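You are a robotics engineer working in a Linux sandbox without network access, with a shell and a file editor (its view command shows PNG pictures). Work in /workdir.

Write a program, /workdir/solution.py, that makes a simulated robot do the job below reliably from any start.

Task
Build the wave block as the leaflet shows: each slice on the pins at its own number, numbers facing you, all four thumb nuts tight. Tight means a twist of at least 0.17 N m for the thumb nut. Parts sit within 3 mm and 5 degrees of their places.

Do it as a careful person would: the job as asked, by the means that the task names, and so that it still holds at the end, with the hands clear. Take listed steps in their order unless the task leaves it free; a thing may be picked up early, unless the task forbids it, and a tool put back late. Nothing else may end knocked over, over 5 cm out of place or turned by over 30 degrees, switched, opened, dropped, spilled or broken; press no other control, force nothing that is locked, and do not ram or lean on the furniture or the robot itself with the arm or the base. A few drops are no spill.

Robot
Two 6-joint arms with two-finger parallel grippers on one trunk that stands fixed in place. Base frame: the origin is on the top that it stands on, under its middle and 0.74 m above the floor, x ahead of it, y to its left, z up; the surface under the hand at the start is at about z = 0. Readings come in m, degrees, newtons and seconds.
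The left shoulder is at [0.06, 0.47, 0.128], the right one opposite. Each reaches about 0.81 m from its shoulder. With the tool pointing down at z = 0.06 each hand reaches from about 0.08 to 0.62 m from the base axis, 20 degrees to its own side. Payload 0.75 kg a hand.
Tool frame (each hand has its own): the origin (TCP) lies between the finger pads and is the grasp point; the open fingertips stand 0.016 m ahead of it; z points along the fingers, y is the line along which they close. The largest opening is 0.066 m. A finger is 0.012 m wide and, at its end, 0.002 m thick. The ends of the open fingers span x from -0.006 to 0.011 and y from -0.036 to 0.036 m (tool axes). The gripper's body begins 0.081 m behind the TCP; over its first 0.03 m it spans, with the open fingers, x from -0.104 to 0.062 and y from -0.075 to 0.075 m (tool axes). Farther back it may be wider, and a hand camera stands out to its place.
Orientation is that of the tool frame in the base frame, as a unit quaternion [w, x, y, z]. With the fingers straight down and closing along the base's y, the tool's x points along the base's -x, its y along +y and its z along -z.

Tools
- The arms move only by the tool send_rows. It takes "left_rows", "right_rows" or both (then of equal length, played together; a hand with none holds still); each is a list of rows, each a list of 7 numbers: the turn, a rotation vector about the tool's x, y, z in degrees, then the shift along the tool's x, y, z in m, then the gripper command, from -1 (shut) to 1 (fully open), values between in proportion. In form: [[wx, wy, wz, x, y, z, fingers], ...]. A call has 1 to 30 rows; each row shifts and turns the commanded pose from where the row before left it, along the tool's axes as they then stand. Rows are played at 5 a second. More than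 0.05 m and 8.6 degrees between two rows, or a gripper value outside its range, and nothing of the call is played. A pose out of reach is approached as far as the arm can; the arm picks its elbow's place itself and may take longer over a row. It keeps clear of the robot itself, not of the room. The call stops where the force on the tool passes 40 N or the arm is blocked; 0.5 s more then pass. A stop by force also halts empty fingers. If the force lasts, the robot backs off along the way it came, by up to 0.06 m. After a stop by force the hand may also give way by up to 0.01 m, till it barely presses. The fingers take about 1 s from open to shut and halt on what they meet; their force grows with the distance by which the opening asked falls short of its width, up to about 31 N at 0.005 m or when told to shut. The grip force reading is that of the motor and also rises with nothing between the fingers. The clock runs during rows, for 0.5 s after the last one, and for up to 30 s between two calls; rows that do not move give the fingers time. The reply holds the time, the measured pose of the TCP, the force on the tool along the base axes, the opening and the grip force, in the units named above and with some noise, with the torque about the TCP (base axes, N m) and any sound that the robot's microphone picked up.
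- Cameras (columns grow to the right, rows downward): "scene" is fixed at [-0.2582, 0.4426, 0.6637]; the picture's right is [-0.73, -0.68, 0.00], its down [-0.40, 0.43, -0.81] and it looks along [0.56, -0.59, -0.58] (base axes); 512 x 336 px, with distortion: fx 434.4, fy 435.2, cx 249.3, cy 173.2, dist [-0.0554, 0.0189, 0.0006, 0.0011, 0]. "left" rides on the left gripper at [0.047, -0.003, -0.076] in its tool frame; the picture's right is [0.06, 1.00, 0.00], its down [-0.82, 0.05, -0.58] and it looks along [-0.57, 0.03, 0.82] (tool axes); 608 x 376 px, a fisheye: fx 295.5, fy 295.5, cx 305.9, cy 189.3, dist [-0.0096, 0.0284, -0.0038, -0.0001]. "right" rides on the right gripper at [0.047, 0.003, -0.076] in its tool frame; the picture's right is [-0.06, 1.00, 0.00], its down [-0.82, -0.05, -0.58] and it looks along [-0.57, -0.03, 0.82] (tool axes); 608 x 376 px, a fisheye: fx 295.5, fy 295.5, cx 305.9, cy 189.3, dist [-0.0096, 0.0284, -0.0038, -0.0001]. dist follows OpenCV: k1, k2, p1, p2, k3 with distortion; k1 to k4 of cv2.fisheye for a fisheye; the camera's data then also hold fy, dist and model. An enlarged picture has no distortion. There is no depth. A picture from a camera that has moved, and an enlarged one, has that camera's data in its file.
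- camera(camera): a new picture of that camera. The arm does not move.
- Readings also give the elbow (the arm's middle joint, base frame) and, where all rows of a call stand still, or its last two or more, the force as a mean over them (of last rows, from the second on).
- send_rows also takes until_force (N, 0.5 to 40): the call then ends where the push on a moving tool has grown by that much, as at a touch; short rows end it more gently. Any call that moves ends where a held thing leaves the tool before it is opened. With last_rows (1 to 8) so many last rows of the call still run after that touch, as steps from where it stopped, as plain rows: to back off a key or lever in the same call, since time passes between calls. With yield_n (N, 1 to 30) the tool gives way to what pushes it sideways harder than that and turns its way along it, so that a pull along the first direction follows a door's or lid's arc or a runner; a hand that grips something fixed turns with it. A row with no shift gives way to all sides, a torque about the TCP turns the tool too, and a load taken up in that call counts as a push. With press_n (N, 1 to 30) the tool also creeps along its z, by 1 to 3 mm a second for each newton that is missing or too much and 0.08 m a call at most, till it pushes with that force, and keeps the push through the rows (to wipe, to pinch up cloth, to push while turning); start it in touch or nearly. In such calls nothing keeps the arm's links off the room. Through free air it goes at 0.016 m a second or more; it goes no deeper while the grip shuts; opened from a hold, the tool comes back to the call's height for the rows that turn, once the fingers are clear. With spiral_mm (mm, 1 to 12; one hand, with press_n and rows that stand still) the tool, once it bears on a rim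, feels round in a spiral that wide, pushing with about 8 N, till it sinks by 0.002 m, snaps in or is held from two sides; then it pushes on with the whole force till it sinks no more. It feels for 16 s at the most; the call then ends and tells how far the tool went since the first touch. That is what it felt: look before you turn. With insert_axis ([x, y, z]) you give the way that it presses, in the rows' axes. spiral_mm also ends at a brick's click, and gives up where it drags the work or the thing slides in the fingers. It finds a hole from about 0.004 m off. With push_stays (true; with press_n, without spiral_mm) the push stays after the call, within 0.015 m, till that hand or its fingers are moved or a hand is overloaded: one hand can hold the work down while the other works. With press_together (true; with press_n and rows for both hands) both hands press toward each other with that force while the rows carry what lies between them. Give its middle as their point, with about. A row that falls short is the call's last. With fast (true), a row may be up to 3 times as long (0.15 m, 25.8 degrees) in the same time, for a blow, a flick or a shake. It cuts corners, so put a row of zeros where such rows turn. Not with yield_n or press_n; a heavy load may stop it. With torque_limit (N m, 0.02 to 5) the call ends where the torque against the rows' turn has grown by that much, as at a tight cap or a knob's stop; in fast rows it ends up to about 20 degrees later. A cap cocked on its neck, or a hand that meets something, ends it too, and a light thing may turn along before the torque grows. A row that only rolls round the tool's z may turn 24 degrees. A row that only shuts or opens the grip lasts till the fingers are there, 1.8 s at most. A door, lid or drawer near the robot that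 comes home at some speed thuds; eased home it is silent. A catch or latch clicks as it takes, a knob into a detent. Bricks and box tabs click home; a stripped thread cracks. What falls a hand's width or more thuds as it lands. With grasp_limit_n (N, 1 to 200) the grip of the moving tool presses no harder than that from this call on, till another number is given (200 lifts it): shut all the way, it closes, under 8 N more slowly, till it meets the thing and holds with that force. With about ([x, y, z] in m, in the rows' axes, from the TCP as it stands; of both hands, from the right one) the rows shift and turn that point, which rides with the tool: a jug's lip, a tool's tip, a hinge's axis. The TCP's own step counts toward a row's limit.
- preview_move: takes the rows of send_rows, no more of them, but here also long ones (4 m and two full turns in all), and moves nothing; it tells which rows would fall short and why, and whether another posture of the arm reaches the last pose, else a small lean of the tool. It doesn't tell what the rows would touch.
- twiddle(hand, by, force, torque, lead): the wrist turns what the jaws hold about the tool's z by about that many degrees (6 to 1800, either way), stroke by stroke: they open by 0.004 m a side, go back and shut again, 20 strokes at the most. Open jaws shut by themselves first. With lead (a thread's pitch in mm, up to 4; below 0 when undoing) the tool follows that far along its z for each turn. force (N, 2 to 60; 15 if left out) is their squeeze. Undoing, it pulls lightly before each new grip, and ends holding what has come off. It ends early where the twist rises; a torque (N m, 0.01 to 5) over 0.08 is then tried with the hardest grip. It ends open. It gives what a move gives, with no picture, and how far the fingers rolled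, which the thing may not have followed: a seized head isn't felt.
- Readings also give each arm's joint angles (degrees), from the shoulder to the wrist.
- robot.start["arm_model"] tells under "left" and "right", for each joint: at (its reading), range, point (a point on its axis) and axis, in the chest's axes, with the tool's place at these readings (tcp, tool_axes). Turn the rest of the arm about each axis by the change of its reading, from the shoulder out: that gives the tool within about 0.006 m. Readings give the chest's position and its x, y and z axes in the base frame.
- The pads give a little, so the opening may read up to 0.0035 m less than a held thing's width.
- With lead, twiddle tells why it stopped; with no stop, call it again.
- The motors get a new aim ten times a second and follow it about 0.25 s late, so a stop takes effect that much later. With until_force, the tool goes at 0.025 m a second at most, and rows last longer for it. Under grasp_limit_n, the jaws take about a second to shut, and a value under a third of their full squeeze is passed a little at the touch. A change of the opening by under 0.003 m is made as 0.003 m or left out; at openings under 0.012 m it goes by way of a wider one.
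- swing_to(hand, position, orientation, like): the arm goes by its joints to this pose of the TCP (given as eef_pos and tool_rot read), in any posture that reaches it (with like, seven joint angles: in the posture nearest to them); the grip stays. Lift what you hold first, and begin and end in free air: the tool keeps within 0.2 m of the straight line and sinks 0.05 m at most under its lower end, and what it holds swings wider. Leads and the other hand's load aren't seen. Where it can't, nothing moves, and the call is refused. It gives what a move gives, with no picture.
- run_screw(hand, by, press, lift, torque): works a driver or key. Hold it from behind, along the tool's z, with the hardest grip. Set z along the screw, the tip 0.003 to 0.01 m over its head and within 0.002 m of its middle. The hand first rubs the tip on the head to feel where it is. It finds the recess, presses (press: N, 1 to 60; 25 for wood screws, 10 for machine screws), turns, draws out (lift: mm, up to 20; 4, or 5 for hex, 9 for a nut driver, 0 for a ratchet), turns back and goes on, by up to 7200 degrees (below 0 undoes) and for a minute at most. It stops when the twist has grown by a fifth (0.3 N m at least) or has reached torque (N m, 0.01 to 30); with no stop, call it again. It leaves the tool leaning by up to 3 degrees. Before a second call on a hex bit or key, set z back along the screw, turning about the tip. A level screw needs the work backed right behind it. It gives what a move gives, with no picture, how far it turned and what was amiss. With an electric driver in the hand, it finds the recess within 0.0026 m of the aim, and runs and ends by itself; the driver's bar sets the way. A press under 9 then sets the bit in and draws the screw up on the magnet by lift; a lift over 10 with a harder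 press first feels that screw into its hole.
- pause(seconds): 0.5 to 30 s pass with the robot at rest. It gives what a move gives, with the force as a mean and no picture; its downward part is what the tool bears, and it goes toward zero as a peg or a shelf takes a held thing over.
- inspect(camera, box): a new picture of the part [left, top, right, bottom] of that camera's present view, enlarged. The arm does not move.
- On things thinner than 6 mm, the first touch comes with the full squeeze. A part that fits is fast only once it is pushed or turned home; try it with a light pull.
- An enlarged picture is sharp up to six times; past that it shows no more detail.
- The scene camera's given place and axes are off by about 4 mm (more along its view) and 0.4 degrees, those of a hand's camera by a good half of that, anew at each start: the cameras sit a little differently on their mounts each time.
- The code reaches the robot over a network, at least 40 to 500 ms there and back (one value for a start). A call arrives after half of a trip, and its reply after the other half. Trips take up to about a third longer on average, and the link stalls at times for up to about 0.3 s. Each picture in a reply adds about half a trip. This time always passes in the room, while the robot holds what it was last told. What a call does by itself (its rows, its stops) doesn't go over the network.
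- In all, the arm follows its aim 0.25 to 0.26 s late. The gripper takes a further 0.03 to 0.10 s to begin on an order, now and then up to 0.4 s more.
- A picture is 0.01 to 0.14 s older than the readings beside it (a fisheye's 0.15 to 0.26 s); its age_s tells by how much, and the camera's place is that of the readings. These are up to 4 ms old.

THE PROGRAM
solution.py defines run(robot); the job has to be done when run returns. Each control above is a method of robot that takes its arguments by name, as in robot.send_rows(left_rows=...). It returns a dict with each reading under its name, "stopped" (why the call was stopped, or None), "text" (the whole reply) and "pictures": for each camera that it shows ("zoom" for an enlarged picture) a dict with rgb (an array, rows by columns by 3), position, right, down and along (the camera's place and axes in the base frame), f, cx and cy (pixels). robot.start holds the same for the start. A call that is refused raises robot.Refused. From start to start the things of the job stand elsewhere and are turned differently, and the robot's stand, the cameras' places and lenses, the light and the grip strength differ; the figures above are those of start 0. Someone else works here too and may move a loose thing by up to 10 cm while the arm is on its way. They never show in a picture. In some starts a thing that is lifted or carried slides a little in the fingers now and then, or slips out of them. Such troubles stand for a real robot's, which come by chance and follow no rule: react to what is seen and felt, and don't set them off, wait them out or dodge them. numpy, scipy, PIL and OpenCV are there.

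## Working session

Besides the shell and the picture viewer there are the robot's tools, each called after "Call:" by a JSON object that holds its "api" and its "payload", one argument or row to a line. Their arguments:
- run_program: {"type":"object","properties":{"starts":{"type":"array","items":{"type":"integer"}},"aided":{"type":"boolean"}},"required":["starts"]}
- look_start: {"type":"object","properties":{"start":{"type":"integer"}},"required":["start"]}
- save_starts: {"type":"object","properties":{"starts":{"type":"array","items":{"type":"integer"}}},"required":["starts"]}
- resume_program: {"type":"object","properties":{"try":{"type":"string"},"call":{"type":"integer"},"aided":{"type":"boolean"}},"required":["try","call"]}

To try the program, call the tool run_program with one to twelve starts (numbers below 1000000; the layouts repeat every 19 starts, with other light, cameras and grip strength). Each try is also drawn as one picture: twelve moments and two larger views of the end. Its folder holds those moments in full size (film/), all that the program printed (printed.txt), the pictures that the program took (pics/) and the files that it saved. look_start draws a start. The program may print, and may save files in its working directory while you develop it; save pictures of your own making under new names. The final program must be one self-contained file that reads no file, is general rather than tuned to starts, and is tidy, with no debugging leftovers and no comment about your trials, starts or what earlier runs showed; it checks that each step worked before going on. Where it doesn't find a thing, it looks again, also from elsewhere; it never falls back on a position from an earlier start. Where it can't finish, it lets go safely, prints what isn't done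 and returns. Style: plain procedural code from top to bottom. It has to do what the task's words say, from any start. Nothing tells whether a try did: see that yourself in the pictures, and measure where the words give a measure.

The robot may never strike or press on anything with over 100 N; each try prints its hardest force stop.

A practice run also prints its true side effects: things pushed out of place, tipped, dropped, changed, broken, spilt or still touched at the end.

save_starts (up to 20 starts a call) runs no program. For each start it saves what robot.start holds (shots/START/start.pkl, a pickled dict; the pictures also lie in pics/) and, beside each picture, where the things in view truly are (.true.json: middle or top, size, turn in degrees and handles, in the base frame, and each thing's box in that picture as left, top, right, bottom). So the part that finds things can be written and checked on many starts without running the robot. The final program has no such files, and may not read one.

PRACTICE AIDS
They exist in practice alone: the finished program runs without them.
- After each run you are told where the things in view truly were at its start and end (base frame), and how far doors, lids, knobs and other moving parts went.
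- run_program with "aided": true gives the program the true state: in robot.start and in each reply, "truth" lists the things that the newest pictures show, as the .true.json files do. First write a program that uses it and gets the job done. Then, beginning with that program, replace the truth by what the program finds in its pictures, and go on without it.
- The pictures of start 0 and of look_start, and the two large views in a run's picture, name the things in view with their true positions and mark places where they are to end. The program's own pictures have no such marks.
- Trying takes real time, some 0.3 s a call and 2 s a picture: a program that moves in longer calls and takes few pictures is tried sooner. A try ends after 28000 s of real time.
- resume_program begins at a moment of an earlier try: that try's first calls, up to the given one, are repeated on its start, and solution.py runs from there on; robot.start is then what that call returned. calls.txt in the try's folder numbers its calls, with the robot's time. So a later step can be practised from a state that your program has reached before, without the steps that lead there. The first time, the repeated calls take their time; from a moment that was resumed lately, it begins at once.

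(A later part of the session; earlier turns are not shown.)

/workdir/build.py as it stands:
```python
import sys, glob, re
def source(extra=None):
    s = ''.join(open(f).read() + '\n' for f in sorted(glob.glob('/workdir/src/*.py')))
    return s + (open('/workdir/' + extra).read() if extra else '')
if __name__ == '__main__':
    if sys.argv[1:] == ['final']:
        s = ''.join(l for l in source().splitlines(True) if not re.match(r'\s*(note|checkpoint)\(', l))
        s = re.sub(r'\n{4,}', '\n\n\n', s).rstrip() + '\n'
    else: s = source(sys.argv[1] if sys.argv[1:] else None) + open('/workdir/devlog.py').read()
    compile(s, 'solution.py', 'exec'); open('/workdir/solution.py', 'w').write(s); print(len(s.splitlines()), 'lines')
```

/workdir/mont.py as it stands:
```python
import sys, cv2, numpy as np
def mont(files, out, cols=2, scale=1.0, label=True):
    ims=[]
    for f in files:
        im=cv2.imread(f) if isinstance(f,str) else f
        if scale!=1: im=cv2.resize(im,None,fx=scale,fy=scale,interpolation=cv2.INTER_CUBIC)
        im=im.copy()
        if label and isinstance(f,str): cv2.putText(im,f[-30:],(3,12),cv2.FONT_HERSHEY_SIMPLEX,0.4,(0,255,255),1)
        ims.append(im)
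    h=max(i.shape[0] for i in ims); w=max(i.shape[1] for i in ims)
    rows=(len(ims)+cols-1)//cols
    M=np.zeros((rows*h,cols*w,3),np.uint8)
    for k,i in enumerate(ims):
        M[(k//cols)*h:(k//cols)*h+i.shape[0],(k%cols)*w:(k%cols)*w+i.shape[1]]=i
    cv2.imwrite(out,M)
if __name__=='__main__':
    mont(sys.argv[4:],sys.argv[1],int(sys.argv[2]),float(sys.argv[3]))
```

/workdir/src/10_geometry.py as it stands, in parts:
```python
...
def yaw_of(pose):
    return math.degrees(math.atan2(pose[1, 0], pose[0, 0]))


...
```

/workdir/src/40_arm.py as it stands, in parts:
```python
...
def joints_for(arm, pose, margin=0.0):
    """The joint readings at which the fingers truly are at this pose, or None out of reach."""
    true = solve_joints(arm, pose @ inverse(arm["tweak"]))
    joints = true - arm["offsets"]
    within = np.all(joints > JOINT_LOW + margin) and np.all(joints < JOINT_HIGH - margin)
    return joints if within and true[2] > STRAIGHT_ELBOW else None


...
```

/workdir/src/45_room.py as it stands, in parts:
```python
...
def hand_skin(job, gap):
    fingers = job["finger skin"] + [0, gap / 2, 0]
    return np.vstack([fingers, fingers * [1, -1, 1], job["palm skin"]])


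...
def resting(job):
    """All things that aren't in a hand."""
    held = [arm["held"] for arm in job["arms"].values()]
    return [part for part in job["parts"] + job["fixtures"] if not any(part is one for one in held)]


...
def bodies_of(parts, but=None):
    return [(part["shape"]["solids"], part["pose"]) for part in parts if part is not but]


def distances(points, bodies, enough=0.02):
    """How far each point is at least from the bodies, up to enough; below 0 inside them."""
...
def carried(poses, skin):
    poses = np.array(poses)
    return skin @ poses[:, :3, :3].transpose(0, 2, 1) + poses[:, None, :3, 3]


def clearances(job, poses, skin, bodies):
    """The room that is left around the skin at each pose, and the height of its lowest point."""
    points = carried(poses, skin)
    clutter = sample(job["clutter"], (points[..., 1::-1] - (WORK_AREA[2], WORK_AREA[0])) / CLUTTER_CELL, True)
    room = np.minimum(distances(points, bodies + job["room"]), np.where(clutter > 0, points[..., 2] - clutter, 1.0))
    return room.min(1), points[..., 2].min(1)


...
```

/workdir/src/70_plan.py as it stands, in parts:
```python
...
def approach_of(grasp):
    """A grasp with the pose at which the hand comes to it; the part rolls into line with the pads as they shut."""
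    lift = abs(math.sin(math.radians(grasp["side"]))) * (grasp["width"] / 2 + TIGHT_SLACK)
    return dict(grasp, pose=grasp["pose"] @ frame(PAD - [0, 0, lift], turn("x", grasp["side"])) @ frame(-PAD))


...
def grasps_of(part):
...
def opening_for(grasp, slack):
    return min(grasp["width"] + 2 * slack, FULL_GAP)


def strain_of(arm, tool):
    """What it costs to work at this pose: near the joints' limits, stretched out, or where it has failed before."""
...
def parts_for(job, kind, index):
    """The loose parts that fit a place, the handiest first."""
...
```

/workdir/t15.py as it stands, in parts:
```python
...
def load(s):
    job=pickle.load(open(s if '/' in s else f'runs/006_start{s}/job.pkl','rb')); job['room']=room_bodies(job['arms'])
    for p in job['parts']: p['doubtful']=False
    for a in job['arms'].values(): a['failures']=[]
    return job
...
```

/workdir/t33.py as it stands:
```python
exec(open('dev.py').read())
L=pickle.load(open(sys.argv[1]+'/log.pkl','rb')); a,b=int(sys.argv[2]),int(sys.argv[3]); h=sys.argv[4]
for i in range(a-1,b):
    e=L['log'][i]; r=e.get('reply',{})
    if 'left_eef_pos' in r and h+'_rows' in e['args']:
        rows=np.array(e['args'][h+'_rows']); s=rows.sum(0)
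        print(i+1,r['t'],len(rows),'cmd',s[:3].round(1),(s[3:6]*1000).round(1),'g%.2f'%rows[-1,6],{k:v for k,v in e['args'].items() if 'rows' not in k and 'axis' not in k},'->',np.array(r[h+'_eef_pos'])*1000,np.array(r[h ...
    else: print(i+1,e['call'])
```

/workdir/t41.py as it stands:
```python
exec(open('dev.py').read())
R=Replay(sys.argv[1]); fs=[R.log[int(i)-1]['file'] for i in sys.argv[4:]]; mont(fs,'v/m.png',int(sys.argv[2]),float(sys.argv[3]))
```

```bash
cd /workdir; (timeout 3000 python3 mc.py bar 0 1 5 > mc_bar.txt 2>&1 &); cat > t60.py <<'E'
exec(open('dev.py').read())
for f in sys.argv[1:]:
    job,kind,i=pickle.load(open(f,'rb')); p=parts_for(job,kind,i)[0]; arm=job['arms']['right']; bodies=bodies_of(resting(job),p)
    print(f,p['pose'][:2,3],np.linalg.norm(p['pose'][:2,3]-arm['shoulder'][:2]))
    for g0 in grasps_of(p):
      for side in (0,-12,12,-25,25):
        g=approach_of(dict(g0,side=side)); t=p['pose']@g['pose']; j=joints_for(arm,t,3.0); st=strain_of(arm,t)
        skin=hand_skin(job,opening_for(g,0.004)); r,low=clearances(job,[t],skin,bodies); r0=distances(carried([t],skin),bodies).min()
        if r[0]>0.001 and j is not None: print(' ',g['lean'],side,round(g['width']*1000),round(yaw_of(t)),j.round(0),'strain',round(st,1),'room',round(r[0]*1000,1),round(r0*1000,1))
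E
python3 t60.py mc/slice_10_0_0.pkl | head -50
```

```text
mc/slice_10_0_0.pkl [ 0.15 -0.37] 0.12827022135013452
  12 -25 44 -105 [ 31. -11. 144.  11.  74. -44.] strain 0.3 room 1.3 20.0
  12 -25 44 -105 [ 31. -13. 143.  11.  77. -43.] strain 0.3 room 1.3 20.0
  -25 25 44 75 [ 37.  -4. 140.   7.  79. 148.] strain 0.6 room 6.2 20.0
  -25 25 44 75 [ 37.  -6. 139.   7.  82. 148.] strain 0.6 room 6.2 20.0
  25 -12 44 -105 [ 48.  -8. 142.   1.  74. -22.] strain 0.1 room 1.1 20.0
  25 -25 44 -105 [ 38.  -3. 139.   7.  79. -32.] strain 0.2 room 6.3 20.0
  25 -12 44 -105 [ 48. -10. 141.   1.  77. -22.] strain 0.1 room 1.1 20.0
  25 -25 44 -105 [ 38.  -5. 138.   7.  82. -31.] strain 0.2 room 6.3 20.0
  -40 12 44 75 [ 52.   3. 136.  -2.  82. 166.] strain 1.4 room 4.0 20.0
  -40 25 44 75 [ 43.   7. 133.   4.  86. 159.] strain 1.0 room 11.6 20.0
  -40 12 44 75 [ 52.   1. 136.  -2.  85. 166.] strain 1.4 room 3.9 20.0
  -40 25 44 75 [ 43.   5. 133.   4.  89. 159.] strain 1.0 room 11.6 20.0
  40 -12 44 -105 [ 52.   4. 136.  -2.  82. -14.] strain 0.1 room 4.5 18.0
  40 -25 44 -105 [ 43.   8. 133.   4.  86. -21.] strain 0.1 room 10.4 10.4
  40 -12 44 -105 [ 52.   2. 135.  -2.  85. -14.] strain 0.1 room 3.5 20.0
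  40 -25 44 -105 [ 43.   6. 132.   4.  88. -21.] strain 0.1 room 11.2 19.2
  -52 25 44 75 [ 46.  15. 129.   3.  92. 165.] strain 1.3 room 15.0 15.8
  -52 25 44 75 [ 46.  13. 129.   3.  95. 165.] strain 1.3 room 15.0 18.8
  52 0 44 -105 [ 62.  13. 133.  -9.  86.  -4.] strain 0.1 room 1.5 2.4
  52 12 44 -105 [ 71.  12. 134. -14.  86.   2.] strain 0.2 room 1.2 20.0
  52 -12 44 -105 [ 54.  12. 130.  -3.  91. -10.] strain 0.1 room 5.5 7.3
  52 -25 44 -105 [ 46.  14. 128.   2.  94. -15.] strain 0.1 room 2.8 2.8
```

```bash
cd /workdir; python3 build.py final; python3 unused.py | head -3; python3 build.py
```

```text
2408 lines
unused fn run
lines 2408 >120: 0 max 120
once:  hand out of reach; once:  if undone else ; once: _eef_pos; once: _finger_gap; once: _tool_rot; once: _torque; once: _wrist_force; once: a nut not tight; once: a nut perhaps not all the way down; once: along; once: arm_model; once: chest axes; once: chest position; once: down; once: ij; once: point; once: rgb; once: stable; once: table; once: text; 2518 lines
```

Call:
{"api": "run_program", "payload": {
  "starts": [171,172,173,174,175,176,177,178,179,180,181,182]
}}

```text
start 171: the program ran to its end; ended at 1786 s after 1030 calls; force stops 1, the hardest at 40 N; side effects: none; picture: runs/026_start171/film.png
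truly, at the start (base frame, m): contour slice middle [0.249, -0.432, 0.036], turned -83.0 degrees; contour slice middle [0.174, 0.072, 0.039], turned -68.0 degrees; contour slice middle [0.448, -0.496, 0.039], turned -101.0 degrees; contour slice middle [0.372, 0.139, 0.038], turned -89.0 degrees; contour slice middle [0.355, -0.42, 0.035], turned -177.0 degrees; contour slice middle [0.287, 0.071, 0.031], turned 53.0 degrees; contour slice middle [0.451, 0.197, 0.028], turned 111.0 degrees; contour slice middle [0.476, -0.426, 0.029], turned -53.0 degrees; contour slice middle [0.277, 0.174, 0.033], turned -96.0 degrees; contour slice middle [0.275, -0.478, 0.038], turned -93.0 degrees; contour slice middle [0.417, 0.103, 0.043], turned -89.0 degrees; contour slice middle [0.272, -0.385, 0.046], turned -93.0 degrees; spacer block middle [0.403, -0.056, 0.008], turned -176.0 degrees; clamp bar middle [0.315, -0.178, 0.008], turned -84.0 degrees; spacer block middle [0.409, -0.319, 0.008], turned -6.0 degrees; clamp bar middle [0.366, -0.149, 0.008], turned -89.0 degrees
truly, at the end (base frame, m): contour slice middle [0.225, -0.04, 0.05], turned -90.0 degrees; contour slice middle [0.225, -0.059, 0.053], turned -90.0 degrees; contour slice middle [0.225, -0.078, 0.053], turned -90.0 degrees; contour slice middle [0.225, -0.097, 0.052], turned -90.0 degrees; contour slice middle [0.225, -0.116, 0.049], turned -90.0 degrees; contour slice middle [0.225, -0.135, 0.045], turned -90.0 degrees; contour slice middle [0.225, -0.154, 0.042], turned -90.0 degrees; contour slice middle [0.225, -0.173, 0.043], turned -90.0 degrees; contour slice middle [0.225, -0.192, 0.047], turned -90.0 degrees; contour slice middle [0.225, -0.211, 0.052], turned -90.0 degrees; contour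 slice middle [0.225, -0.23, 0.057], turned -90.0 degrees; contour slice middle [0.225, -0.249, 0.06], turned -90.0 degrees; spacer block middle [0.225, 0.005, 0.021], turned -89.0 degrees; clamp bar middle [0.194, -0.144, 0.036], turned -90.0 degrees; spacer block middle [0.225, -0.295, 0.021], turned 90.0 degrees; clamp bar middle [0.255, -0.144, 0.036], turned -90.0 degrees
The wave block is built and its four nuts are tight.
calls 1030 real 1593 cpu 59

start 172: the program ran to its end; ended at 1745 s after 997 calls; force stops 0; side effects: none; picture: runs/026_start172/film.png
truly, at the start (base frame, m): contour slice middle [0.442, -0.373, 0.036], turned -99.0 degrees; contour slice middle [0.291, 0.213, 0.039], turned -116.0 degrees; contour slice middle [0.56, -0.416, 0.039], turned -88.0 degrees; contour slice middle [0.444, 0.19, 0.038], turned -91.0 degrees; contour slice middle [0.341, -0.34, 0.035], turned 96.0 degrees; contour slice middle [0.3, 0.113, 0.031], turned -83.0 degrees; contour slice middle [0.622, 0.116, 0.028], turned 30.0 degrees; contour slice middle [0.305, -0.436, 0.029], turned -97.0 degrees; contour slice middle [0.413, 0.15, 0.033], turned -90.0 degrees; contour slice middle [0.259, -0.512, 0.038], turned -95.0 degrees; contour slice middle [0.44, 0.094, 0.043], turned -90.0 degrees; contour slice middle [0.227, -0.371, 0.046], turned -97.0 degrees; spacer block middle [0.47, 0.019, 0.008], turned -28.0 degrees; clamp bar middle [0.399, -0.136, 0.008], turned -90.0 degrees; spacer block middle [0.476, -0.217, 0.008], turned 8.0 degrees; clamp bar middle [0.347, -0.102, 0.008], turned -87.0 degrees
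truly, at the end (base frame, m): contour slice middle [0.275, -0.04, 0.05], turned -90.0 degrees; contour slice middle [0.275, -0.059, 0.053], turned -90.0 degrees; contour slice middle [0.275, -0.078, 0.053], turned -90.0 degrees; contour slice middle [0.275, -0.097, 0.052], turned -90.0 degrees; contour slice middle [0.275, -0.116, 0.049], turned -90.0 degrees; contour slice middle [0.275, -0.135, 0.045], turned -90.0 degrees; contour slice middle [0.275, -0.154, 0.042], turned -90.0 degrees; contour slice middle [0.275, -0.173, 0.043], turned -90.0 degrees; contour slice middle [0.275, -0.192, 0.047], turned -90.0 degrees; contour slice middle [0.275, -0.211, 0.052], turned -90.0 degrees; contour slice middle [0.275, -0.23, 0.057], turned -90.0 degrees; contour slice middle [0.275, -0.249, 0.06], turned -90.0 degrees; spacer block middle [0.275, 0.005, 0.021], turned -90.0 degrees; clamp bar middle [0.305, -0.145, 0.036], turned -90.0 degrees; spacer block middle [0.275, -0.295, 0.021], turned -90.0 degrees; clamp bar middle [0.245, -0.146, 0.036], turned -90.0 degrees
The wave block is built and its four nuts are tight.
calls 997 real 1625 cpu 74

start 173: the program ran to its end; ended at 1725 s after 1016 calls; force stops 0; side effects: none; picture: runs/026_start173/film.png
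truly, at the start (base frame, m): contour slice middle [0.327, -0.443, 0.036], turned -124.0 degrees; contour slice middle [0.262, 0.236, 0.039], turned -89.0 degrees; contour slice middle [0.466, -0.471, 0.039], turned -95.0 degrees; contour slice middle [0.507, 0.15, 0.038], turned -104.0 degrees; contour slice middle [0.446, -0.351, 0.035], turned -87.0 degrees; contour slice middle [0.227, 0.096, 0.031], turned -108.0 degrees; contour slice middle [0.381, 0.259, 0.028], turned -88.0 degrees; contour slice middle [0.428, -0.428, 0.029], turned -99.0 degrees; contour slice middle [0.254, 0.165, 0.033], turned -120.0 degrees; contour slice middle [0.25, -0.368, 0.038], turned -85.0 degrees; contour slice middle [0.464, 0.104, 0.043], turned -84.0 degrees; contour slice middle [0.35, -0.348, 0.046], turned -104.0 degrees; spacer block middle [0.471, 0.001, 0.008], turned 3.0 degrees; clamp bar middle [0.368, -0.13, 0.008], turned -89.0 degrees; spacer block middle [0.474, -0.258, 0.008], turned 0.0 degrees; clamp bar middle [0.415, -0.133, 0.008], turned -85.0 degrees
truly, at the end (base frame, m): contour slice middle [0.275, -0.04, 0.05], turned -90.0 degrees; contour slice middle [0.275, -0.059, 0.053], turned -90.0 degrees; contour slice middle [0.275, -0.079, 0.053], turned -90.0 degrees; contour slice middle [0.275, -0.097, 0.052], turned -90.0 degrees; contour slice middle [0.275, -0.116, 0.049], turned -90.0 degrees; contour slice middle [0.275, -0.135, 0.045], turned -90.0 degrees; contour slice middle [0.275, -0.155, 0.042], turned -90.0 degrees; contour slice middle [0.275, -0.174, 0.043], turned -90.0 degrees; contour slice middle [0.275, -0.193, 0.047], turned -90.0 degrees; contour slice middle [0.275, -0.212, 0.052], turned -90.0 degrees; contour slice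 middle [0.275, -0.231, 0.057], turned -90.0 degrees; contour slice middle [0.275, -0.249, 0.06], turned -90.0 degrees; spacer block middle [0.275, 0.004, 0.021], turned 90.0 degrees; clamp bar middle [0.245, -0.144, 0.036], turned -90.0 degrees; spacer block middle [0.275, -0.295, 0.021], turned 90.0 degrees; clamp bar middle [0.306, -0.144, 0.036], turned -90.0 degrees
The wave block is built and its four nuts are tight.
calls 1016 real 1593 cpu 63

start 174: the program ran to its end; ended at 1737 s after 990 calls; force stops 0; side effects: none; picture: runs/026_start174/film.png
truly, at the start (base frame, m): contour slice middle [0.234, -0.349, 0.036], turned -108.0 degrees; contour slice middle [0.26, 0.197, 0.039], turned -100.0 degrees; contour slice middle [0.43, -0.48, 0.039], turned -110.0 degrees; contour slice middle [0.42, 0.154, 0.038], turned -93.0 degrees; contour slice middle [0.333, -0.448, 0.035], turned -77.0 degrees; contour slice middle [0.334, 0.061, 0.031], turned -84.0 degrees; contour slice middle [0.538, 0.162, 0.028], turned -121.0 degrees; contour slice middle [0.427, -0.409, 0.029], turned -119.0 degrees; contour slice middle [0.214, 0.093, 0.033], turned -69.0 degrees; contour slice middle [0.234, -0.512, 0.038], turned -87.0 degrees; contour slice middle [0.466, 0.082, 0.043], turned -54.0 degrees; contour slice middle [0.226, -0.424, 0.046], turned -116.0 degrees; spacer block middle [0.473, -0.061, 0.008], turned -14.0 degrees; clamp bar middle [0.353, -0.132, 0.008], turned -93.0 degrees; spacer block middle [0.466, -0.211, 0.008], turned 165.0 degrees; clamp bar middle [0.407, -0.134, 0.008], turned -86.0 degrees
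truly, at the end (base frame, m): contour slice middle [0.275, -0.04, 0.05], turned -90.0 degrees; contour slice middle [0.275, -0.06, 0.053], turned -90.0 degrees; contour slice middle [0.275, -0.078, 0.053], turned -90.0 degrees; contour slice middle [0.275, -0.097, 0.052], turned -90.0 degrees; contour slice middle [0.275, -0.116, 0.049], turned -90.0 degrees; contour slice middle [0.275, -0.135, 0.045], turned -90.0 degrees; contour slice middle [0.275, -0.154, 0.042], turned -90.0 degrees; contour slice middle [0.275, -0.173, 0.043], turned -90.0 degrees; contour slice middle [0.275, -0.192, 0.047], turned -90.0 degrees; contour slice middle [0.275, -0.211, 0.052], turned -90.0 degrees; contour slice middle [0.275, -0.23, 0.057], turned -90.0 degrees; contour slice middle [0.275, -0.249, 0.06], turned -90.0 degrees; spacer block middle [0.274, 0.006, 0.021], turned -90.0 degrees; clamp bar middle [0.244, -0.144, 0.036], turned -90.0 degrees; spacer block middle [0.276, -0.295, 0.021], turned -90.0 degrees; clamp bar middle [0.305, -0.146, 0.036], turned -90.0 degrees
The wave block is built and its four nuts are tight.
calls 990 real 1611 cpu 62

start 175: the program ran to its end; ended at 1529 s after 944 calls; force stops 0; side effects: none; picture: runs/026_start175/film.png
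truly, at the start (base frame, m): contour slice middle [0.293, -0.4, 0.036], turned -74.0 degrees; contour slice middle [0.349, 0.225, 0.039], turned -106.0 degrees; contour slice middle [0.507, -0.481, 0.039], turned -96.0 degrees; contour slice middle [0.445, 0.139, 0.038], turned -109.0 degrees; contour slice middle [0.49, -0.362, 0.035], turned -2.0 degrees; contour slice middle [0.323, 0.135, 0.031], turned -67.0 degrees; contour slice middle [0.54, 0.177, 0.028], turned -154.0 degrees; contour slice middle [0.382, -0.495, 0.029], turned -98.0 degrees; contour slice middle [0.22, 0.066, 0.033], turned -59.0 degrees; contour slice middle [0.248, -0.506, 0.038], turned -75.0 degrees; contour slice middle [0.448, 0.047, 0.043], turned -87.0 degrees; contour slice middle [0.4, -0.378, 0.046], turned -114.0 degrees; spacer block middle [0.472, -0.137, 0.008], turned -10.0 degrees; clamp bar middle [0.374, -0.169, 0.008], turned -87.0 degrees; spacer block middle [0.477, -0.253, 0.008], turned 0.0 degrees; clamp bar middle [0.427, -0.156, 0.008], turned -91.0 degrees
truly, at the end (base frame, m): contour slice middle [0.275, -0.04, 0.05], turned -90.0 degrees; contour slice middle [0.275, -0.059, 0.053], turned -90.0 degrees; contour slice middle [0.275, -0.078, 0.053], turned -90.0 degrees; contour slice middle [0.275, -0.097, 0.052], turned -90.0 degrees; contour slice middle [0.275, -0.117, 0.049], turned -90.0 degrees; contour slice middle [0.275, -0.135, 0.045], turned -90.0 degrees; contour slice middle [0.275, -0.154, 0.042], turned -90.0 degrees; contour slice middle [0.275, -0.173, 0.043], turned -90.0 degrees; contour slice middle [0.275, -0.192, 0.047], turned -90.0 degrees; contour slice middle [0.275, -0.211, 0.052], turned -90.0 degrees; contour slice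 middle [0.275, -0.23, 0.057], turned -90.0 degrees; contour slice middle [0.275, -0.25, 0.06], turned -90.0 degrees; spacer block middle [0.275, 0.005, 0.021], turned -90.0 degrees; clamp bar middle [0.245, -0.145, 0.036], turned -90.0 degrees; spacer block middle [0.276, -0.296, 0.021], turned 90.0 degrees; clamp bar middle [0.305, -0.144, 0.036], turned -90.0 degrees
The wave block is built and its four nuts are tight.
calls 944 real 1461 cpu 66

start 176: the program ran to its end; ended at 1570 s after 966 calls; force stops 0; side effects: none; picture: runs/026_start176/film.png
truly, at the start (base frame, m): contour slice middle [0.328, -0.398, 0.036], turned -80.0 degrees; contour slice middle [0.3, 0.232, 0.039], turned -82.0 degrees; contour slice middle [0.438, -0.506, 0.039], turned -67.0 degrees; contour slice middle [0.433, 0.119, 0.038], turned -98.0 degrees; contour slice middle [0.483, -0.353, 0.035], turned -167.0 degrees; contour slice middle [0.33, 0.071, 0.031], turned 121.0 degrees; contour slice middle [0.405, 0.226, 0.028], turned -153.0 degrees; contour slice middle [0.43, -0.435, 0.029], turned -96.0 degrees; contour slice middle [0.214, 0.1, 0.033], turned -95.0 degrees; contour slice middle [0.307, -0.497, 0.038], turned -79.0 degrees; contour slice middle [0.431, 0.066, 0.043], turned -85.0 degrees; contour slice middle [0.338, -0.348, 0.046], turned -101.0 degrees; spacer block middle [0.352, -0.056, 0.008], turned -172.0 degrees; clamp bar middle [0.177, -0.26, 0.008], turned -87.0 degrees; spacer block middle [0.472, -0.143, 0.008], turned -169.0 degrees; clamp bar middle [0.418, -0.145, 0.008], turned -88.0 degrees
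truly, at the end (base frame, m): contour slice middle [0.275, -0.04, 0.05], turned -90.0 degrees; contour slice middle [0.275, -0.059, 0.053], turned -90.0 degrees; contour slice middle [0.275, -0.078, 0.053], turned -90.0 degrees; contour slice middle [0.275, -0.097, 0.052], turned -90.0 degrees; contour slice middle [0.275, -0.116, 0.049], turned -90.0 degrees; contour slice middle [0.275, -0.135, 0.045], turned -90.0 degrees; contour slice middle [0.275, -0.154, 0.042], turned -90.0 degrees; contour slice middle [0.275, -0.173, 0.043], turned -90.0 degrees; contour slice middle [0.275, -0.192, 0.047], turned -90.0 degrees; contour slice middle [0.275, -0.211, 0.052], turned -90.0 degrees; contour slice middle [0.275, -0.23, 0.057], turned -90.0 degrees; contour slice middle [0.275, -0.249, 0.06], turned -90.0 degrees; spacer block middle [0.276, 0.006, 0.021], turned 90.0 degrees; clamp bar middle [0.244, -0.144, 0.036], turned -90.0 degrees; spacer block middle [0.276, -0.296, 0.021], turned -90.0 degrees; clamp bar middle [0.306, -0.145, 0.036], turned -90.0 degrees
The wave block is built and its four nuts are tight.
calls 966 real 1443 cpu 57

start 177: the program ran to its end; ended at 1443 s after 904 calls; force stops 0; side effects: none; picture: runs/026_start177/film.png
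truly, at the start (base frame, m): contour slice middle [0.284, -0.419, 0.036], turned -56.0 degrees; contour slice middle [0.383, 0.23, 0.039], turned -60.0 degrees; contour slice middle [0.437, -0.506, 0.039], turned -78.0 degrees; contour slice middle [0.436, 0.162, 0.038], turned -115.0 degrees; contour slice middle [0.443, -0.341, 0.035], turned -75.0 degrees; contour slice middle [0.253, 0.062, 0.031], turned 111.0 degrees; contour slice middle [0.488, 0.288, 0.028], turned 136.0 degrees; contour slice middle [0.428, -0.42, 0.029], turned -104.0 degrees; contour slice middle [0.252, 0.124, 0.033], turned -107.0 degrees; contour slice middle [0.333, -0.473, 0.038], turned -92.0 degrees; contour slice middle [0.504, 0.097, 0.043], turned -84.0 degrees; contour slice middle [0.297, -0.352, 0.046], turned -79.0 degrees; spacer block middle [0.459, -0.076, 0.008], turned -26.0 degrees; clamp bar middle [0.359, -0.153, 0.008], turned -89.0 degrees; spacer block middle [0.472, -0.195, 0.008], turned 10.0 degrees; clamp bar middle [0.403, -0.108, 0.008], turned -89.0 degrees
truly, at the end (base frame, m): contour slice middle [0.275, -0.04, 0.05], turned -90.0 degrees; contour slice middle [0.275, -0.059, 0.053], turned -90.0 degrees; contour slice middle [0.275, -0.078, 0.053], turned -90.0 degrees; contour slice middle [0.275, -0.097, 0.052], turned -90.0 degrees; contour slice middle [0.275, -0.116, 0.049], turned -90.0 degrees; contour slice middle [0.275, -0.135, 0.045], turned -90.0 degrees; contour slice middle [0.275, -0.154, 0.042], turned -90.0 degrees; contour slice middle [0.275, -0.173, 0.043], turned -90.0 degrees; contour slice middle [0.275, -0.192, 0.047], turned -90.0 degrees; contour slice middle [0.275, -0.211, 0.052], turned -90.0 degrees; contour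 slice middle [0.275, -0.23, 0.057], turned -90.0 degrees; contour slice middle [0.275, -0.249, 0.06], turned -90.0 degrees; spacer block middle [0.275, 0.006, 0.021], turned -90.0 degrees; clamp bar middle [0.245, -0.145, 0.036], turned -90.0 degrees; spacer block middle [0.276, -0.296, 0.021], turned -90.0 degrees; clamp bar middle [0.306, -0.145, 0.036], turned -90.0 degrees
The wave block is built and its four nuts are tight.
calls 904 real 1337 cpu 55

start 178: the program ran to its end; ended at 1751 s after 951 calls; force stops 0; side effects: none; picture: runs/026_start178/film.png
truly, at the start (base frame, m): contour slice middle [0.318, -0.493, 0.036], turned -102.0 degrees; contour slice middle [0.206, 0.164, 0.039], turned -91.0 degrees; contour slice middle [0.423, -0.536, 0.039], turned -76.0 degrees; contour slice middle [0.505, 0.093, 0.038], turned -92.0 degrees; contour slice middle [0.428, -0.379, 0.035], turned 95.0 degrees; contour slice middle [0.319, 0.04, 0.031], turned -120.0 degrees; contour slice middle [0.369, 0.129, 0.028], turned -123.0 degrees; contour slice middle [0.503, -0.474, 0.029], turned 82.0 degrees; contour slice middle [0.212, 0.019, 0.033], turned -93.0 degrees; contour slice middle [0.258, -0.552, 0.038], turned -98.0 degrees; contour slice middle [0.466, 0.027, 0.043], turned -76.0 degrees; contour slice middle [0.324, -0.44, 0.046], turned -97.0 degrees; spacer block middle [0.471, -0.078, 0.008], turned 12.0 degrees; clamp bar middle [0.358, -0.167, 0.008], turned -87.0 degrees; spacer block middle [0.467, -0.194, 0.008], turned 8.0 degrees; clamp bar middle [0.4, -0.159, 0.008], turned -89.0 degrees
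truly, at the end (base frame, m): contour slice middle [0.275, -0.09, 0.05], turned -90.0 degrees; contour slice middle [0.275, -0.109, 0.053], turned -90.0 degrees; contour slice middle [0.275, -0.128, 0.053], turned -90.0 degrees; contour slice middle [0.275, -0.147, 0.052], turned -90.0 degrees; contour slice middle [0.275, -0.166, 0.049], turned -90.0 degrees; contour slice middle [0.275, -0.185, 0.045], turned -90.0 degrees; contour slice middle [0.275, -0.204, 0.042], turned -90.0 degrees; contour slice middle [0.275, -0.223, 0.043], turned -90.0 degrees; contour slice middle [0.275, -0.242, 0.047], turned -90.0 degrees; contour slice middle [0.275, -0.261, 0.052], turned -90.0 degrees; contour slice middle [0.275, -0.28, 0.057], turned -90.0 degrees; contour slice middle [0.275, -0.299, 0.06], turned -90.0 degrees; spacer block middle [0.275, -0.046, 0.021], turned 90.0 degrees; clamp bar middle [0.245, -0.194, 0.036], turned -90.0 degrees; spacer block middle [0.276, -0.345, 0.021], turned -90.0 degrees; clamp bar middle [0.306, -0.195, 0.036], turned -90.0 degrees
The wave block is built and its four nuts are tight.
calls 951 real 1529 cpu 64

start 179: the program ran to its end; ended at 2142 s after 1063 calls; force stops 0; side effects: none; picture: runs/026_start179/film.png
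truly, at the start (base frame, m): contour slice middle [0.259, -0.437, 0.036], turned -115.0 degrees; contour slice middle [0.275, 0.193, 0.039], turned -68.0 degrees; contour slice middle [0.539, -0.463, 0.039], turned -116.0 degrees; contour slice middle [0.449, 0.128, 0.038], turned -73.0 degrees; contour slice middle [0.48, -0.392, 0.035], turned -90.0 degrees; contour slice middle [0.311, 0.078, 0.031], turned -73.0 degrees; contour slice middle [0.473, 0.213, 0.028], turned 16.0 degrees; contour slice middle [0.408, -0.434, 0.029], turned -92.0 degrees; contour slice middle [0.256, 0.133, 0.033], turned -90.0 degrees; contour slice middle [0.357, -0.48, 0.038], turned -73.0 degrees; contour slice middle [0.459, 0.017, 0.043], turned -67.0 degrees; contour slice middle [0.277, -0.375, 0.046], turned -89.0 degrees; spacer block middle [0.427, -0.108, 0.008], turned -8.0 degrees; clamp bar middle [0.382, -0.12, 0.008], turned -89.0 degrees; spacer block middle [0.383, -0.338, 0.008], turned 120.0 degrees; clamp bar middle [0.143, -0.153, 0.008], turned -74.0 degrees
truly, at the end (base frame, m): contour slice middle [0.275, -0.04, 0.05], turned -90.0 degrees; contour slice middle [0.275, -0.059, 0.053], turned -90.0 degrees; contour slice middle [0.275, -0.078, 0.053], turned -90.0 degrees; contour slice middle [0.275, -0.097, 0.052], turned -90.0 degrees; contour slice middle [0.275, -0.116, 0.049], turned -90.0 degrees; contour slice middle [0.275, -0.135, 0.045], turned -90.0 degrees; contour slice middle [0.275, -0.154, 0.042], turned -90.0 degrees; contour slice middle [0.275, -0.173, 0.043], turned -90.0 degrees; contour slice middle [0.275, -0.192, 0.047], turned -90.0 degrees; contour slice middle [0.275, -0.211, 0.052], turned -90.0 degrees; contour slice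 middle [0.275, -0.23, 0.057], turned -90.0 degrees; contour slice middle [0.275, -0.25, 0.06], turned -90.0 degrees; spacer block middle [0.274, 0.005, 0.022], turned -90.0 degrees; clamp bar middle [0.305, -0.144, 0.037], turned -90.0 degrees; spacer block middle [0.275, -0.294, 0.022], turned 90.0 degrees; clamp bar middle [0.245, -0.145, 0.037], turned -90.0 degrees
Not done: 4 of the nuts not in place.
calls 1063 real 2107 cpu 440

start 180: the program ran to its end; ended at 1514 s after 959 calls; force stops 0; side effects: none; picture: runs/026_start180/film.png
truly, at the start (base frame, m): contour slice middle [0.277, -0.45, 0.036], turned -91.0 degrees; contour slice middle [0.242, 0.239, 0.039], turned -109.0 degrees; contour slice middle [0.487, -0.503, 0.039], turned -82.0 degrees; contour slice middle [0.48, 0.127, 0.038], turned -80.0 degrees; contour slice middle [0.429, -0.381, 0.035], turned -92.0 degrees; contour slice middle [0.388, 0.049, 0.031], turned -2.0 degrees; contour slice middle [0.471, 0.243, 0.028], turned -39.0 degrees; contour slice middle [0.584, -0.432, 0.029], turned 81.0 degrees; contour slice middle [0.231, 0.093, 0.033], turned -104.0 degrees; contour slice middle [0.435, -0.428, 0.038], turned -101.0 degrees; contour slice middle [0.466, 0.068, 0.043], turned -107.0 degrees; contour slice middle [0.31, -0.384, 0.046], turned -95.0 degrees; spacer block middle [0.475, -0.073, 0.008], turned -7.0 degrees; clamp bar middle [0.346, -0.184, 0.008], turned -85.0 degrees; spacer block middle [0.451, -0.262, 0.008], turned 170.0 degrees; clamp bar middle [0.407, -0.186, 0.008], turned -89.0 degrees
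truly, at the end (base frame, m): contour slice middle [0.275, -0.04, 0.05], turned -90.0 degrees; contour slice middle [0.275, -0.059, 0.053], turned -90.0 degrees; contour slice middle [0.275, -0.078, 0.053], turned -90.0 degrees; contour slice middle [0.275, -0.097, 0.052], turned -90.0 degrees; contour slice middle [0.275, -0.116, 0.049], turned -90.0 degrees; contour slice middle [0.275, -0.135, 0.045], turned -90.0 degrees; contour slice middle [0.275, -0.154, 0.042], turned -90.0 degrees; contour slice middle [0.275, -0.174, 0.043], turned -90.0 degrees; contour slice middle [0.275, -0.192, 0.047], turned -90.0 degrees; contour slice middle [0.275, -0.211, 0.052], turned -90.0 degrees; contour slice middle [0.275, -0.23, 0.057], turned -90.0 degrees; contour slice middle [0.275, -0.249, 0.06], turned -90.0 degrees; spacer block middle [0.276, 0.006, 0.021], turned -90.0 degrees; clamp bar middle [0.244, -0.144, 0.036], turned -90.0 degrees; spacer block middle [0.276, -0.296, 0.021], turned 90.0 degrees; clamp bar middle [0.306, -0.145, 0.036], turned -90.0 degrees
The wave block is built and its four nuts are tight.
calls 959 real 1445 cpu 68

start 181: the program ran to its end; ended at 1903 s after 939 calls; force stops 0; side effects: none; picture: runs/026_start181/film.png
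truly, at the start (base frame, m): contour slice middle [0.226, -0.366, 0.036], turned -106.0 degrees; contour slice middle [0.456, 0.101, 0.039], turned -95.0 degrees; contour slice middle [0.544, -0.464, 0.039], turned -124.0 degrees; contour slice middle [0.313, 0.217, 0.038], turned -66.0 degrees; contour slice middle [0.454, -0.369, 0.035], turned -85.0 degrees; contour slice middle [0.341, 0.077, 0.031], turned 138.0 degrees; contour slice middle [0.477, 0.217, 0.028], turned 144.0 degrees; contour slice middle [0.44, -0.439, 0.029], turned -91.0 degrees; contour slice middle [0.305, 0.157, 0.033], turned -88.0 degrees; contour slice middle [0.357, -0.509, 0.038], turned -73.0 degrees; contour slice middle [0.429, 0.054, 0.043], turned -101.0 degrees; contour slice middle [0.34, -0.389, 0.046], turned -78.0 degrees; spacer block middle [0.485, -0.09, 0.008], turned -3.0 degrees; clamp bar middle [0.351, -0.176, 0.008], turned -94.0 degrees; spacer block middle [0.461, -0.296, 0.008], turned 179.0 degrees; clamp bar middle [0.417, -0.173, 0.008], turned -92.0 degrees
truly, at the end (base frame, m): contour slice middle [0.275, -0.04, 0.05], turned -90.0 degrees; contour slice middle [0.275, -0.059, 0.053], turned -90.0 degrees; contour slice middle [0.275, -0.078, 0.053], turned -90.0 degrees; contour slice middle [0.275, -0.097, 0.052], turned -90.0 degrees; contour slice middle [0.275, -0.116, 0.049], turned -90.0 degrees; contour slice middle [0.275, -0.135, 0.045], turned -90.0 degrees; contour slice middle [0.275, -0.154, 0.042], turned -90.0 degrees; contour slice middle [0.275, -0.173, 0.043], turned -90.0 degrees; contour slice middle [0.275, -0.192, 0.047], turned -90.0 degrees; contour slice middle [0.275, -0.211, 0.052], turned -90.0 degrees; contour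 slice middle [0.275, -0.23, 0.057], turned -90.0 degrees; contour slice middle [0.275, -0.249, 0.06], turned -90.0 degrees; spacer block middle [0.276, 0.006, 0.021], turned -90.0 degrees; clamp bar middle [0.244, -0.144, 0.036], turned -90.0 degrees; spacer block middle [0.275, -0.296, 0.021], turned 90.0 degrees; clamp bar middle [0.305, -0.145, 0.036], turned -90.0 degrees
The wave block is built and its four nuts are tight.
calls 939 real 1622 cpu 66

start 182: the program ran to its end; ended at 1900 s after 1196 calls; force stops 0; side effects: none; picture: runs/026_start182/film.png
truly, at the start (base frame, m): contour slice middle [0.296, -0.504, 0.036], turned -111.0 degrees; contour slice middle [0.364, 0.167, 0.039], turned -102.0 degrees; contour slice middle [0.525, -0.531, 0.039], turned -73.0 degrees; contour slice middle [0.455, 0.079, 0.038], turned -102.0 degrees; contour slice middle [0.439, -0.413, 0.035], turned 106.0 degrees; contour slice middle [0.262, 0.021, 0.031], turned -96.0 degrees; contour slice middle [0.503, 0.173, 0.028], turned -147.0 degrees; contour slice middle [0.431, -0.467, 0.029], turned -92.0 degrees; contour slice middle [0.329, 0.082, 0.033], turned -101.0 degrees; contour slice middle [0.415, -0.558, 0.038], turned -86.0 degrees; contour slice middle [0.459, 0.023, 0.043], turned -84.0 degrees; contour slice middle [0.335, -0.416, 0.046], turned -90.0 degrees; spacer block middle [0.463, -0.101, 0.008], turned -3.0 degrees; clamp bar middle [0.347, -0.227, 0.008], turned -95.0 degrees; spacer block middle [0.464, -0.277, 0.008], turned 0.0 degrees; clamp bar middle [0.408, -0.18, 0.008], turned 97.0 degrees
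truly, at the end (base frame, m): contour slice middle [0.275, -0.09, 0.05], turned -90.0 degrees; contour slice middle [0.275, -0.109, 0.053], turned -90.0 degrees; contour slice middle [0.275, -0.129, 0.053], turned -90.0 degrees; contour slice middle [0.275, -0.147, 0.052], turned -90.0 degrees; contour slice middle [0.275, -0.166, 0.049], turned -90.0 degrees; contour slice middle [0.275, -0.185, 0.045], turned -90.0 degrees; contour slice middle [0.275, -0.204, 0.042], turned -90.0 degrees; contour slice middle [0.275, -0.224, 0.043], turned -90.0 degrees; contour slice middle [0.275, -0.243, 0.047], turned -90.0 degrees; contour slice middle [0.275, -0.261, 0.052], turned -90.0 degrees; contour slice middle [0.275, -0.281, 0.057], turned -90.0 degrees; contour slice middle [0.275, -0.299, 0.06], turned -90.0 degrees; spacer block middle [0.274, -0.044, 0.021], turned 90.0 degrees; clamp bar middle [0.244, -0.196, 0.036], turned -90.0 degrees; spacer block middle [0.276, -0.345, 0.021], turned -90.0 degrees; clamp bar middle [0.305, -0.194, 0.036], turned 90.0 degrees
The wave block is built and its four nuts are tight.
calls 1196 real 1631 cpu 67
```

```bash
cd /workdir; cat mc_bar.txt | cut -c1-170; awk '/checkpoint bar1/{f=1} f' runs/026_start179/notes.txt | grep -v "settle\|twist\|stroke \|back " | cut -c1-200 | head -70
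```

```text
bar bad 0 of 190
[516] checkpoint bar1
[516] plan a nut [0.18 0.14] cost 0.40 seat [0.24 0.  ] [('left', 0, 0, 24)]
[519]   refit a nut [ 1.85 -0.14  0.09] -0.05 0.28 88 88
[519]   refit a nut [-0.94  0.84 -0.18] -0.02 0.24 79 79
[519] NOT PICKED a nut True
[527]   again a nut 0.74 4 [ 1.04 -3.6   2.05]
[527]   again a nut 0.77 4 [ 1.02 -2.54  1.16]
[527] checkpoint again
[527] plan a nut [0.18 0.13] cost 0.43 seat [0.24 0.  ] [('left', 0, 0, 24)]
[529]   refit a nut [ 1.46 -2.93  0.33] -0.07 0.71 88 87
[529]   refit a nut [ 1.02 -2.79  0.42] 0.05 0.60 80 80
[533]   refit a nut [-0.12  0.25  0.61] 0.06 0.64 80 80
[537] gripped a nut left 22.90 24.00 [ 0.26 -0.12  0.24  0.04  0.09  0.02]
[541]   hold [ 0.19 -0.59  1.06  1.39  0.19 -0.01] 0.72 59 [0 0 0]
[541]   plate [ 2.61  1.29 -0.92 -0.14  0.04  0.25] 0.29 378
[542]   off [ -0.45   1.31 -16.96   0.    -0.01   0.01]
[543]   off [ -0.87   0.24 -11.13   0.    -0.02   0.1 ]
[544]   enter [ 1.63  2.   -1.7  16.9 ]
[545] stopped: stopped in row 3 (left hand): it sank and bears again, or is held from two sides; the commanded pose is now the measured one
[545]   spiral 853.70 tool went since the first touch: [0.0003, -0.0033, -0.0041] chest position:
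[548]   pulled 2.22 [-1.21 -0.14 -0.75] [ 0.52 -4.45  5.38] [ -0.9   3.1 -17.9] 0.02
[549]   hold [ 0.17  0.07  1.72 -0.05  0.8   0.  ] 0.72 53 [0 0 0]
[550] FAILED a nut [(0.0213, [0.241, 0.001, 0.074])]
[550] checkpoint failed
[552] stopped: stopped in row 4 (left hand): the held thing left the tool; the commanded pose is now the measured one
[554] LOST a nut [0.24 0.01 0.09] 0
[563]   again a nut 0.68 4 [0.31 3.39 2.57]
[563] search_again [0.24 0.01] False 4 []
[563] search_again [0.24 0.01] True 4 []
[563] checkpoint again
[563] missing {'nut': 1} [[ 0.26  0.43]
 [ 0.67  0.43]
 [ 0.67 -0.59]]
[571] search_again [0.26 0.43] False 4 []
[571] search_again [0.26 0.43] True 4 []
[571] checkpoint again
[580] search_again [0.67 0.43] False 4 []
[580] search_again [0.67 0.43] True 4 []
[580] checkpoint again
[589] search_again [ 0.67 -0.59] False 4 []
[589] search_again [ 0.67 -0.59] True 4 []
[589] checkpoint again
[598]   again a nut 0.73 2 [-0.2  -0.52 -1.79]
[598] search_again [0.28 0.08] False 4 []
[598] search_again [0.28 0.08] True 4 []
[598] checkpoint again
[607] search_again [ 0.28 -0.1 ] False 4 []
[607] search_again [ 0.28 -0.1 ] True 4 []
[607] checkpoint again
[616]   again a nut 0.74 4 [-1.33 -0.32  1.35]
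[616] search_again [0.1  0.08] False 4 []
[616] search_again [0.1  0.08] True 4 []
[616] checkpoint again
[625] search_again [ 0.1 -0.1] False 4 []
[625] search_again [ 0.1 -0.1] True 4 []
[625] checkpoint again
[635] search_again [0.46 0.08] False 4 []
[635] search_again [0.46 0.08] True 4 []
[635] checkpoint again
[644] search_again [ 0.46 -0.1 ] False 4 []
[644] search_again [ 0.46 -0.1 ] True 4 []
[644] checkpoint again
[653] search_again [0.28 0.26] False 4 []
[653] search_again [0.28 0.26] True 4 []
[653] checkpoint again
[662] search_again [ 0.28 -0.28] False 4 []
[662] search_again [ 0.28 -0.28] True 4 []
[662] checkpoint again
[671] search_again [0.1  0.26] False 4 []
[671] search_again [0.1  0.26] True 4 [('a nut', 1, [0.368, 0.331], 0.72)]
```

```bash
cd /workdir; grep -n -B12 -A10 "passed its limit" runs/026_start171/notes.txt | cut -c1-180
```

```text
377-[409] gripped a spacer left 20.80 21.80 [-0.56 -0.44 -1.15  0.05 -0.2   0.15]
378-[410]    settle 0 [ 3.18 -2.64 -1.89] 0.33
379-[411]    settle 1 [ 1.8  -2.54  1.2 ] 0.61
380-[412]    settle 2 [ 1.14 -0.27  1.61] 0.36
381-[414]   hold [ 0.08 -0.02 -0.25 -0.91  0.07  0.52] 0.85 49 [0 0 0]
382-[414]   plate [ 1.32  0.31  0.9  -0.05  0.23 -0.03] 0.68 408
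383-[415]   off [ 19.75   1.72 -41.35   0.04  -0.22  -0.1 ]
384-[416]   off [ 17.06  -0.03 -37.38   0.05  -0.09  -0.12]
385-[417]   enter [-2.13  2.   -3.5   2.8 ]
386-[418]   spiral 717.00 tool went since the first touch: [-0.0007, 0.0011, -0.0002] chest position:
387-[419]   down [ 0.86  8.6  -0.9  28.1 ]
388-[420]   hold [-0.18  0.2  -0.45  0.91 -0.   -0.99] 0.79 43 [0 0 0]
389:[421] stopped: stopped in row 1 (left hand): the force on the tool passed its limit at 40 N (the readings are from after the stop); the commanded pose is now the mea
390-[423]   plate [ 1.31 -0.31  0.47 -0.18  0.35 -0.02] 0.62 552
391-[423]   seated a spacer [-0.39  0.28  0.3  -0.73 -0.16  0.76] 0.81 84
392-[423] checkpoint spacer0
393-[423] plan a spacer [ 0.41 -0.32] cost 6.22 seat [ 0.22 -0.3 ] [('right', 25, 0, 22)]
394-[426]   refit a spacer [ 0.86 -1.35  1.05] -0.01 0.91 67 68
395-[427]    settle 0 [-0.42 -1.82 -0.84] 0.48
396-[428]    settle 1 [-0.42  0.16 -0.16] 0.10
397-[430]   refit a spacer [0.05 0.19 0.49] 0.09 0.90 59 60
398-[430]    settle 0 [ 0.36 -0.28  2.21] 0.11
399-[431]    settle 1 [ 0.37  0.03 -0.87] 0.25
```

```bash
cd /workdir; python3 t33.py runs/026_start179 537 554 left | cut -c1-200; python3 t41.py runs/026_start179 3 0.85 519 541 549 557 559 563; awk '/^\[671\]/{f=1} f' runs/026_start179/notes.txt | grep -v "settle\|twist\|stroke \|back \|checkpoint again" | cut -c1-150 | head -50
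```

```text
537 832.8 1 cmd [0. 0. 0.] [0. 0. 0.] g-1.00 {} -> [182.7 133.5  16.7] [-1.9  0.6  0.5] [-0.21 -0.09 -0.03] 22.9 32.4 
538 836.2 14 cmd [ -0.8   0.2 -67.8] [-115.4  -65.9  -78.8] g-1.00 {} -> [245.7   9.5 102.4] [-3.5  9.3 -1.7] [-0.19 -0.13 -0.03] 22.9 33.3 
539 837.2 2 cmd [-0.1  0.3  0.6] [ 4.2 -2.3  0.8] g-1.00 {} -> [245.    6.2 100.4] [-3.5  8.5 -1.9] [-0.18 -0.14 -0.07] 22.9 32.7 
540 838.3 3 cmd [-0.5  0.   0.2] [ 0.6  2.9 25.2] g-1.00 {} -> [243.7   7.2  79.1] [ 1.7 -0.8  3.3] [0.21 0.14 0.  ] 22.9 32.9 
541 camera
542 839.7 3 cmd [ 3.  -2.   0.2] [  0.5  -2.  -14.1] g-1.00 {} -> [243.1   8.1  74. ] [ 4.  -9.8 -0.2] [ 0.2   0.12 -0.01] 22.9 33.3 
543 840.6 2 cmd [-2.1  0.7  0.1] [ 2.4  1.7 24.6] g-1.00 {} -> [243.7   7.1  68.2] [-0.4 -0.6  8.6] [0.18 0.17 0.  ] 22.9 32.9 
544 841.8 3 cmd [-0.1  0.1  0. ] [1.  0.6 8.8] g-1.00 {} -> [244.2   6.1  67.3] [ 2.  -1.7 16.9] [0.25 0.19 0.06] 22.7 33.1 
545 853.7 3 cmd [0. 0. 0.] [0. 0. 0.] g-1.00 {'press_n': 6, 'spiral_mm': 3.0} -> [244.5   2.7  63.2] [ 0.5 -3.   1. ] [0.42 0.03 0.01] 21.3 33.4 stopped in row 3 (left hand): 
546 854.4 1 cmd [-0.9  0.2  0.1] [1.3 2.4 9. ] g-1.00 {} -> [244.6   2.7  63.2] [ 1.  -1.8  8.4] [0.27 0.13 0.02] 21.3 33.2 
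547 857.6 13 cmd [  0.   0. 135.] [0. 0. 0.] g-1.00 {} -> [245.3   3.5  62.5] [ 1.6 -3.7 12.3] [0.28 0.22 0.08] 21.3 33.0 
548 858.6 2 cmd [-1.9 -1.1 -0.7] [  0.2   6.  -27.6] g-1.00 {} -> [245.7   3.7  64.7] [ -0.9   3.1 -17.9] [-0.24 -0.04 -0.01] 21.3 32.8 
549 camera
550 859.8 3 cmd [ 0.3  0.2 -0. ] [ 0.8  0.7 -6.5] g-1.00 {} -> [246.    4.1  68.1] [ -1.1   1.3 -19.6] [-0.21 -0.03  0.  ] 21.3 32.7 
551 860.6 1 cmd [0. 0. 0.] [0. 0. 0.] g-1.00 {} -> [246.    4.1  68.3] [ -0.5   1.2 -19.4] [-0.18 -0.06 -0.03] 21.3 32.9 
552 862.2 17 cmd [  1.4   1.6 -67. ] [119.6 -76.2  52.3] g-1.00 {} -> [246.2   9.1 101.3] [-3.7  7.8 -0.9] [0.01 0.03 0.05] 0.0 26.3 stopped in row 4 (left hand): 
553 862.9 1 cmd [0. 0. 0.] [0. 0. 0.] g-1.00 {} -> [246.3   8.9 101.4] [-3.1  7.9 -1.9] [0.01 0.01 0.02] 0.0 25.6 
554 camera
[671] search_again [0.1  0.26] False 4 []
[671] search_again [0.1  0.26] True 4 [('a nut', 1, [0.368, 0.331], 0.72)]
[680]   again a nut 0.12 4 [-1.43  2.22 -0.03]
[680] search_again [0.37 0.33] False 4 []
[680] search_again [0.37 0.33] True 4 []
[689]   again a nut 0.72 1 [ 2.42 -1.09  0.25]
[689] search_again [ 0.1  -0.28] False 4 []
[689] search_again [ 0.1  -0.28] True 4 []
[698] search_again [0.46 0.26] False 4 []
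[698] search_again [0.46 0.26] True 4 []
[707] search_again [ 0.46 -0.28] False 4 []
[707] search_again [ 0.46 -0.28] True 4 []
[715]   again a nut 0.82 2 [ 1.11 -0.76  1.67]
[715]   again a nut 0.80 2 [-0.87  0.5   0.29]
[715] search_again [ 0.28 -0.46] False 4 []
[715] search_again [ 0.28 -0.46] True 4 []
[715]   again a nut 0.00 0 [ 0.    0.   -0.39]
[715]   again a nut 0.00 0 [ 0.    0.   -0.47]
[715] search_again [ 0.1  -0.46] False 0 []
[715] search_again [ 0.1  -0.46] True 0 []
[723] search_again [ 0.46 -0.46] False 4 []
[723] search_again [ 0.46 -0.46] True 4 []
[723] plan a nut [ 0.17 -0.4 ] cost 5.89 table [ 0.14 -0.02] [('right', 25, 0, 24)]
[725]   refit a nut [-0.71  0.23  0.1 ] -0.04 0.78 80 80
[725]   refit a nut [-0.98  0.38  0.13] -0.01 0.75 72 74
[728]   refit a nut [ 0.12  0.12 -0.01] -0.02 0.87 65 65
[731] gripped a nut right 21.30 24.00 [ 0.52 -0.58  0.21 -0.03  0.09  0.1 ]
[733]   hold [ 0.26 -0.03  0.15 -0.07 -0.42 -0.  ] 0.85 47 [0 0 0]
[735] put a nut [-1.49  1.47  0.68] [1.  1.3 5.8]
[736] plan a nut [ 0.14 -0.02] cost 5.11 table [ 0.14 -0.04] [('left', 12, 0, 24)]
[739]   refit a nut [ 1.69 -0.83  0.48] -0.13 0.65 80 80
[739]   refit a nut [-0.98  1.47 -0.18] 0.49 0.22 79 79
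[739] NOT PICKED a nut True
[748]   again a nut 0.79 4 [-1.88  1.25  2.13]
[748]   again a nut 0.76 4 [ 0.31 -1.19 -0.15]
[748] search_again [ 0.14 -0.02] False 4 []
[748] search_again [ 0.14 -0.02] True 4 []
[748] plan a nut [ 0.14 -0.02] cost 0.56 seat [0.24 0.  ] [('right', 0, 0, 24)]
[750]   refit a nut [-0.91  3.44 -0.26] -0.08 0.80 86 86
[750]   refit a nut [-0.18  0.62 -0.52] -0.12 0.53 78 78
[754]   refit a nut [-0.1   0.06 -0.19] 0.22 0.71 78 78
[757] gripped a nut right 21.10 24.00 [-0.12 -0.7   1.66  0.25  0.2   0.1 ]
[761]   hold [ 0.21  0.09 -0.19 -0.18  0.62  0.01] 0.79 55 [0 0 0]
[761]   plate [-0.18 -0.95  0.02 -0.03  0.1  -0.1 ] 0.57 152
[762]   off [  0.27   0.15 -21.73  -0.05   0.05   0.05]
[763]   off [ -0.5   -0.88 -19.93   0.47  -0.21   0.06]
[764]   enter [ 8.37 -0.5  -3.5  28.1 ]
[765]   spiral 1475.10 tool went since the first touch: [-0.0045, -0.0016, -0.0002] chest position
[773]   hold [-0.37 -0.42  5.2  -0.48  0.58 -0.  ] 0.86 53 [0 0 0]
[773]   plate [-0.13 -0.75  0.09 -0.58  0.01 -0.06] 0.53 160
```

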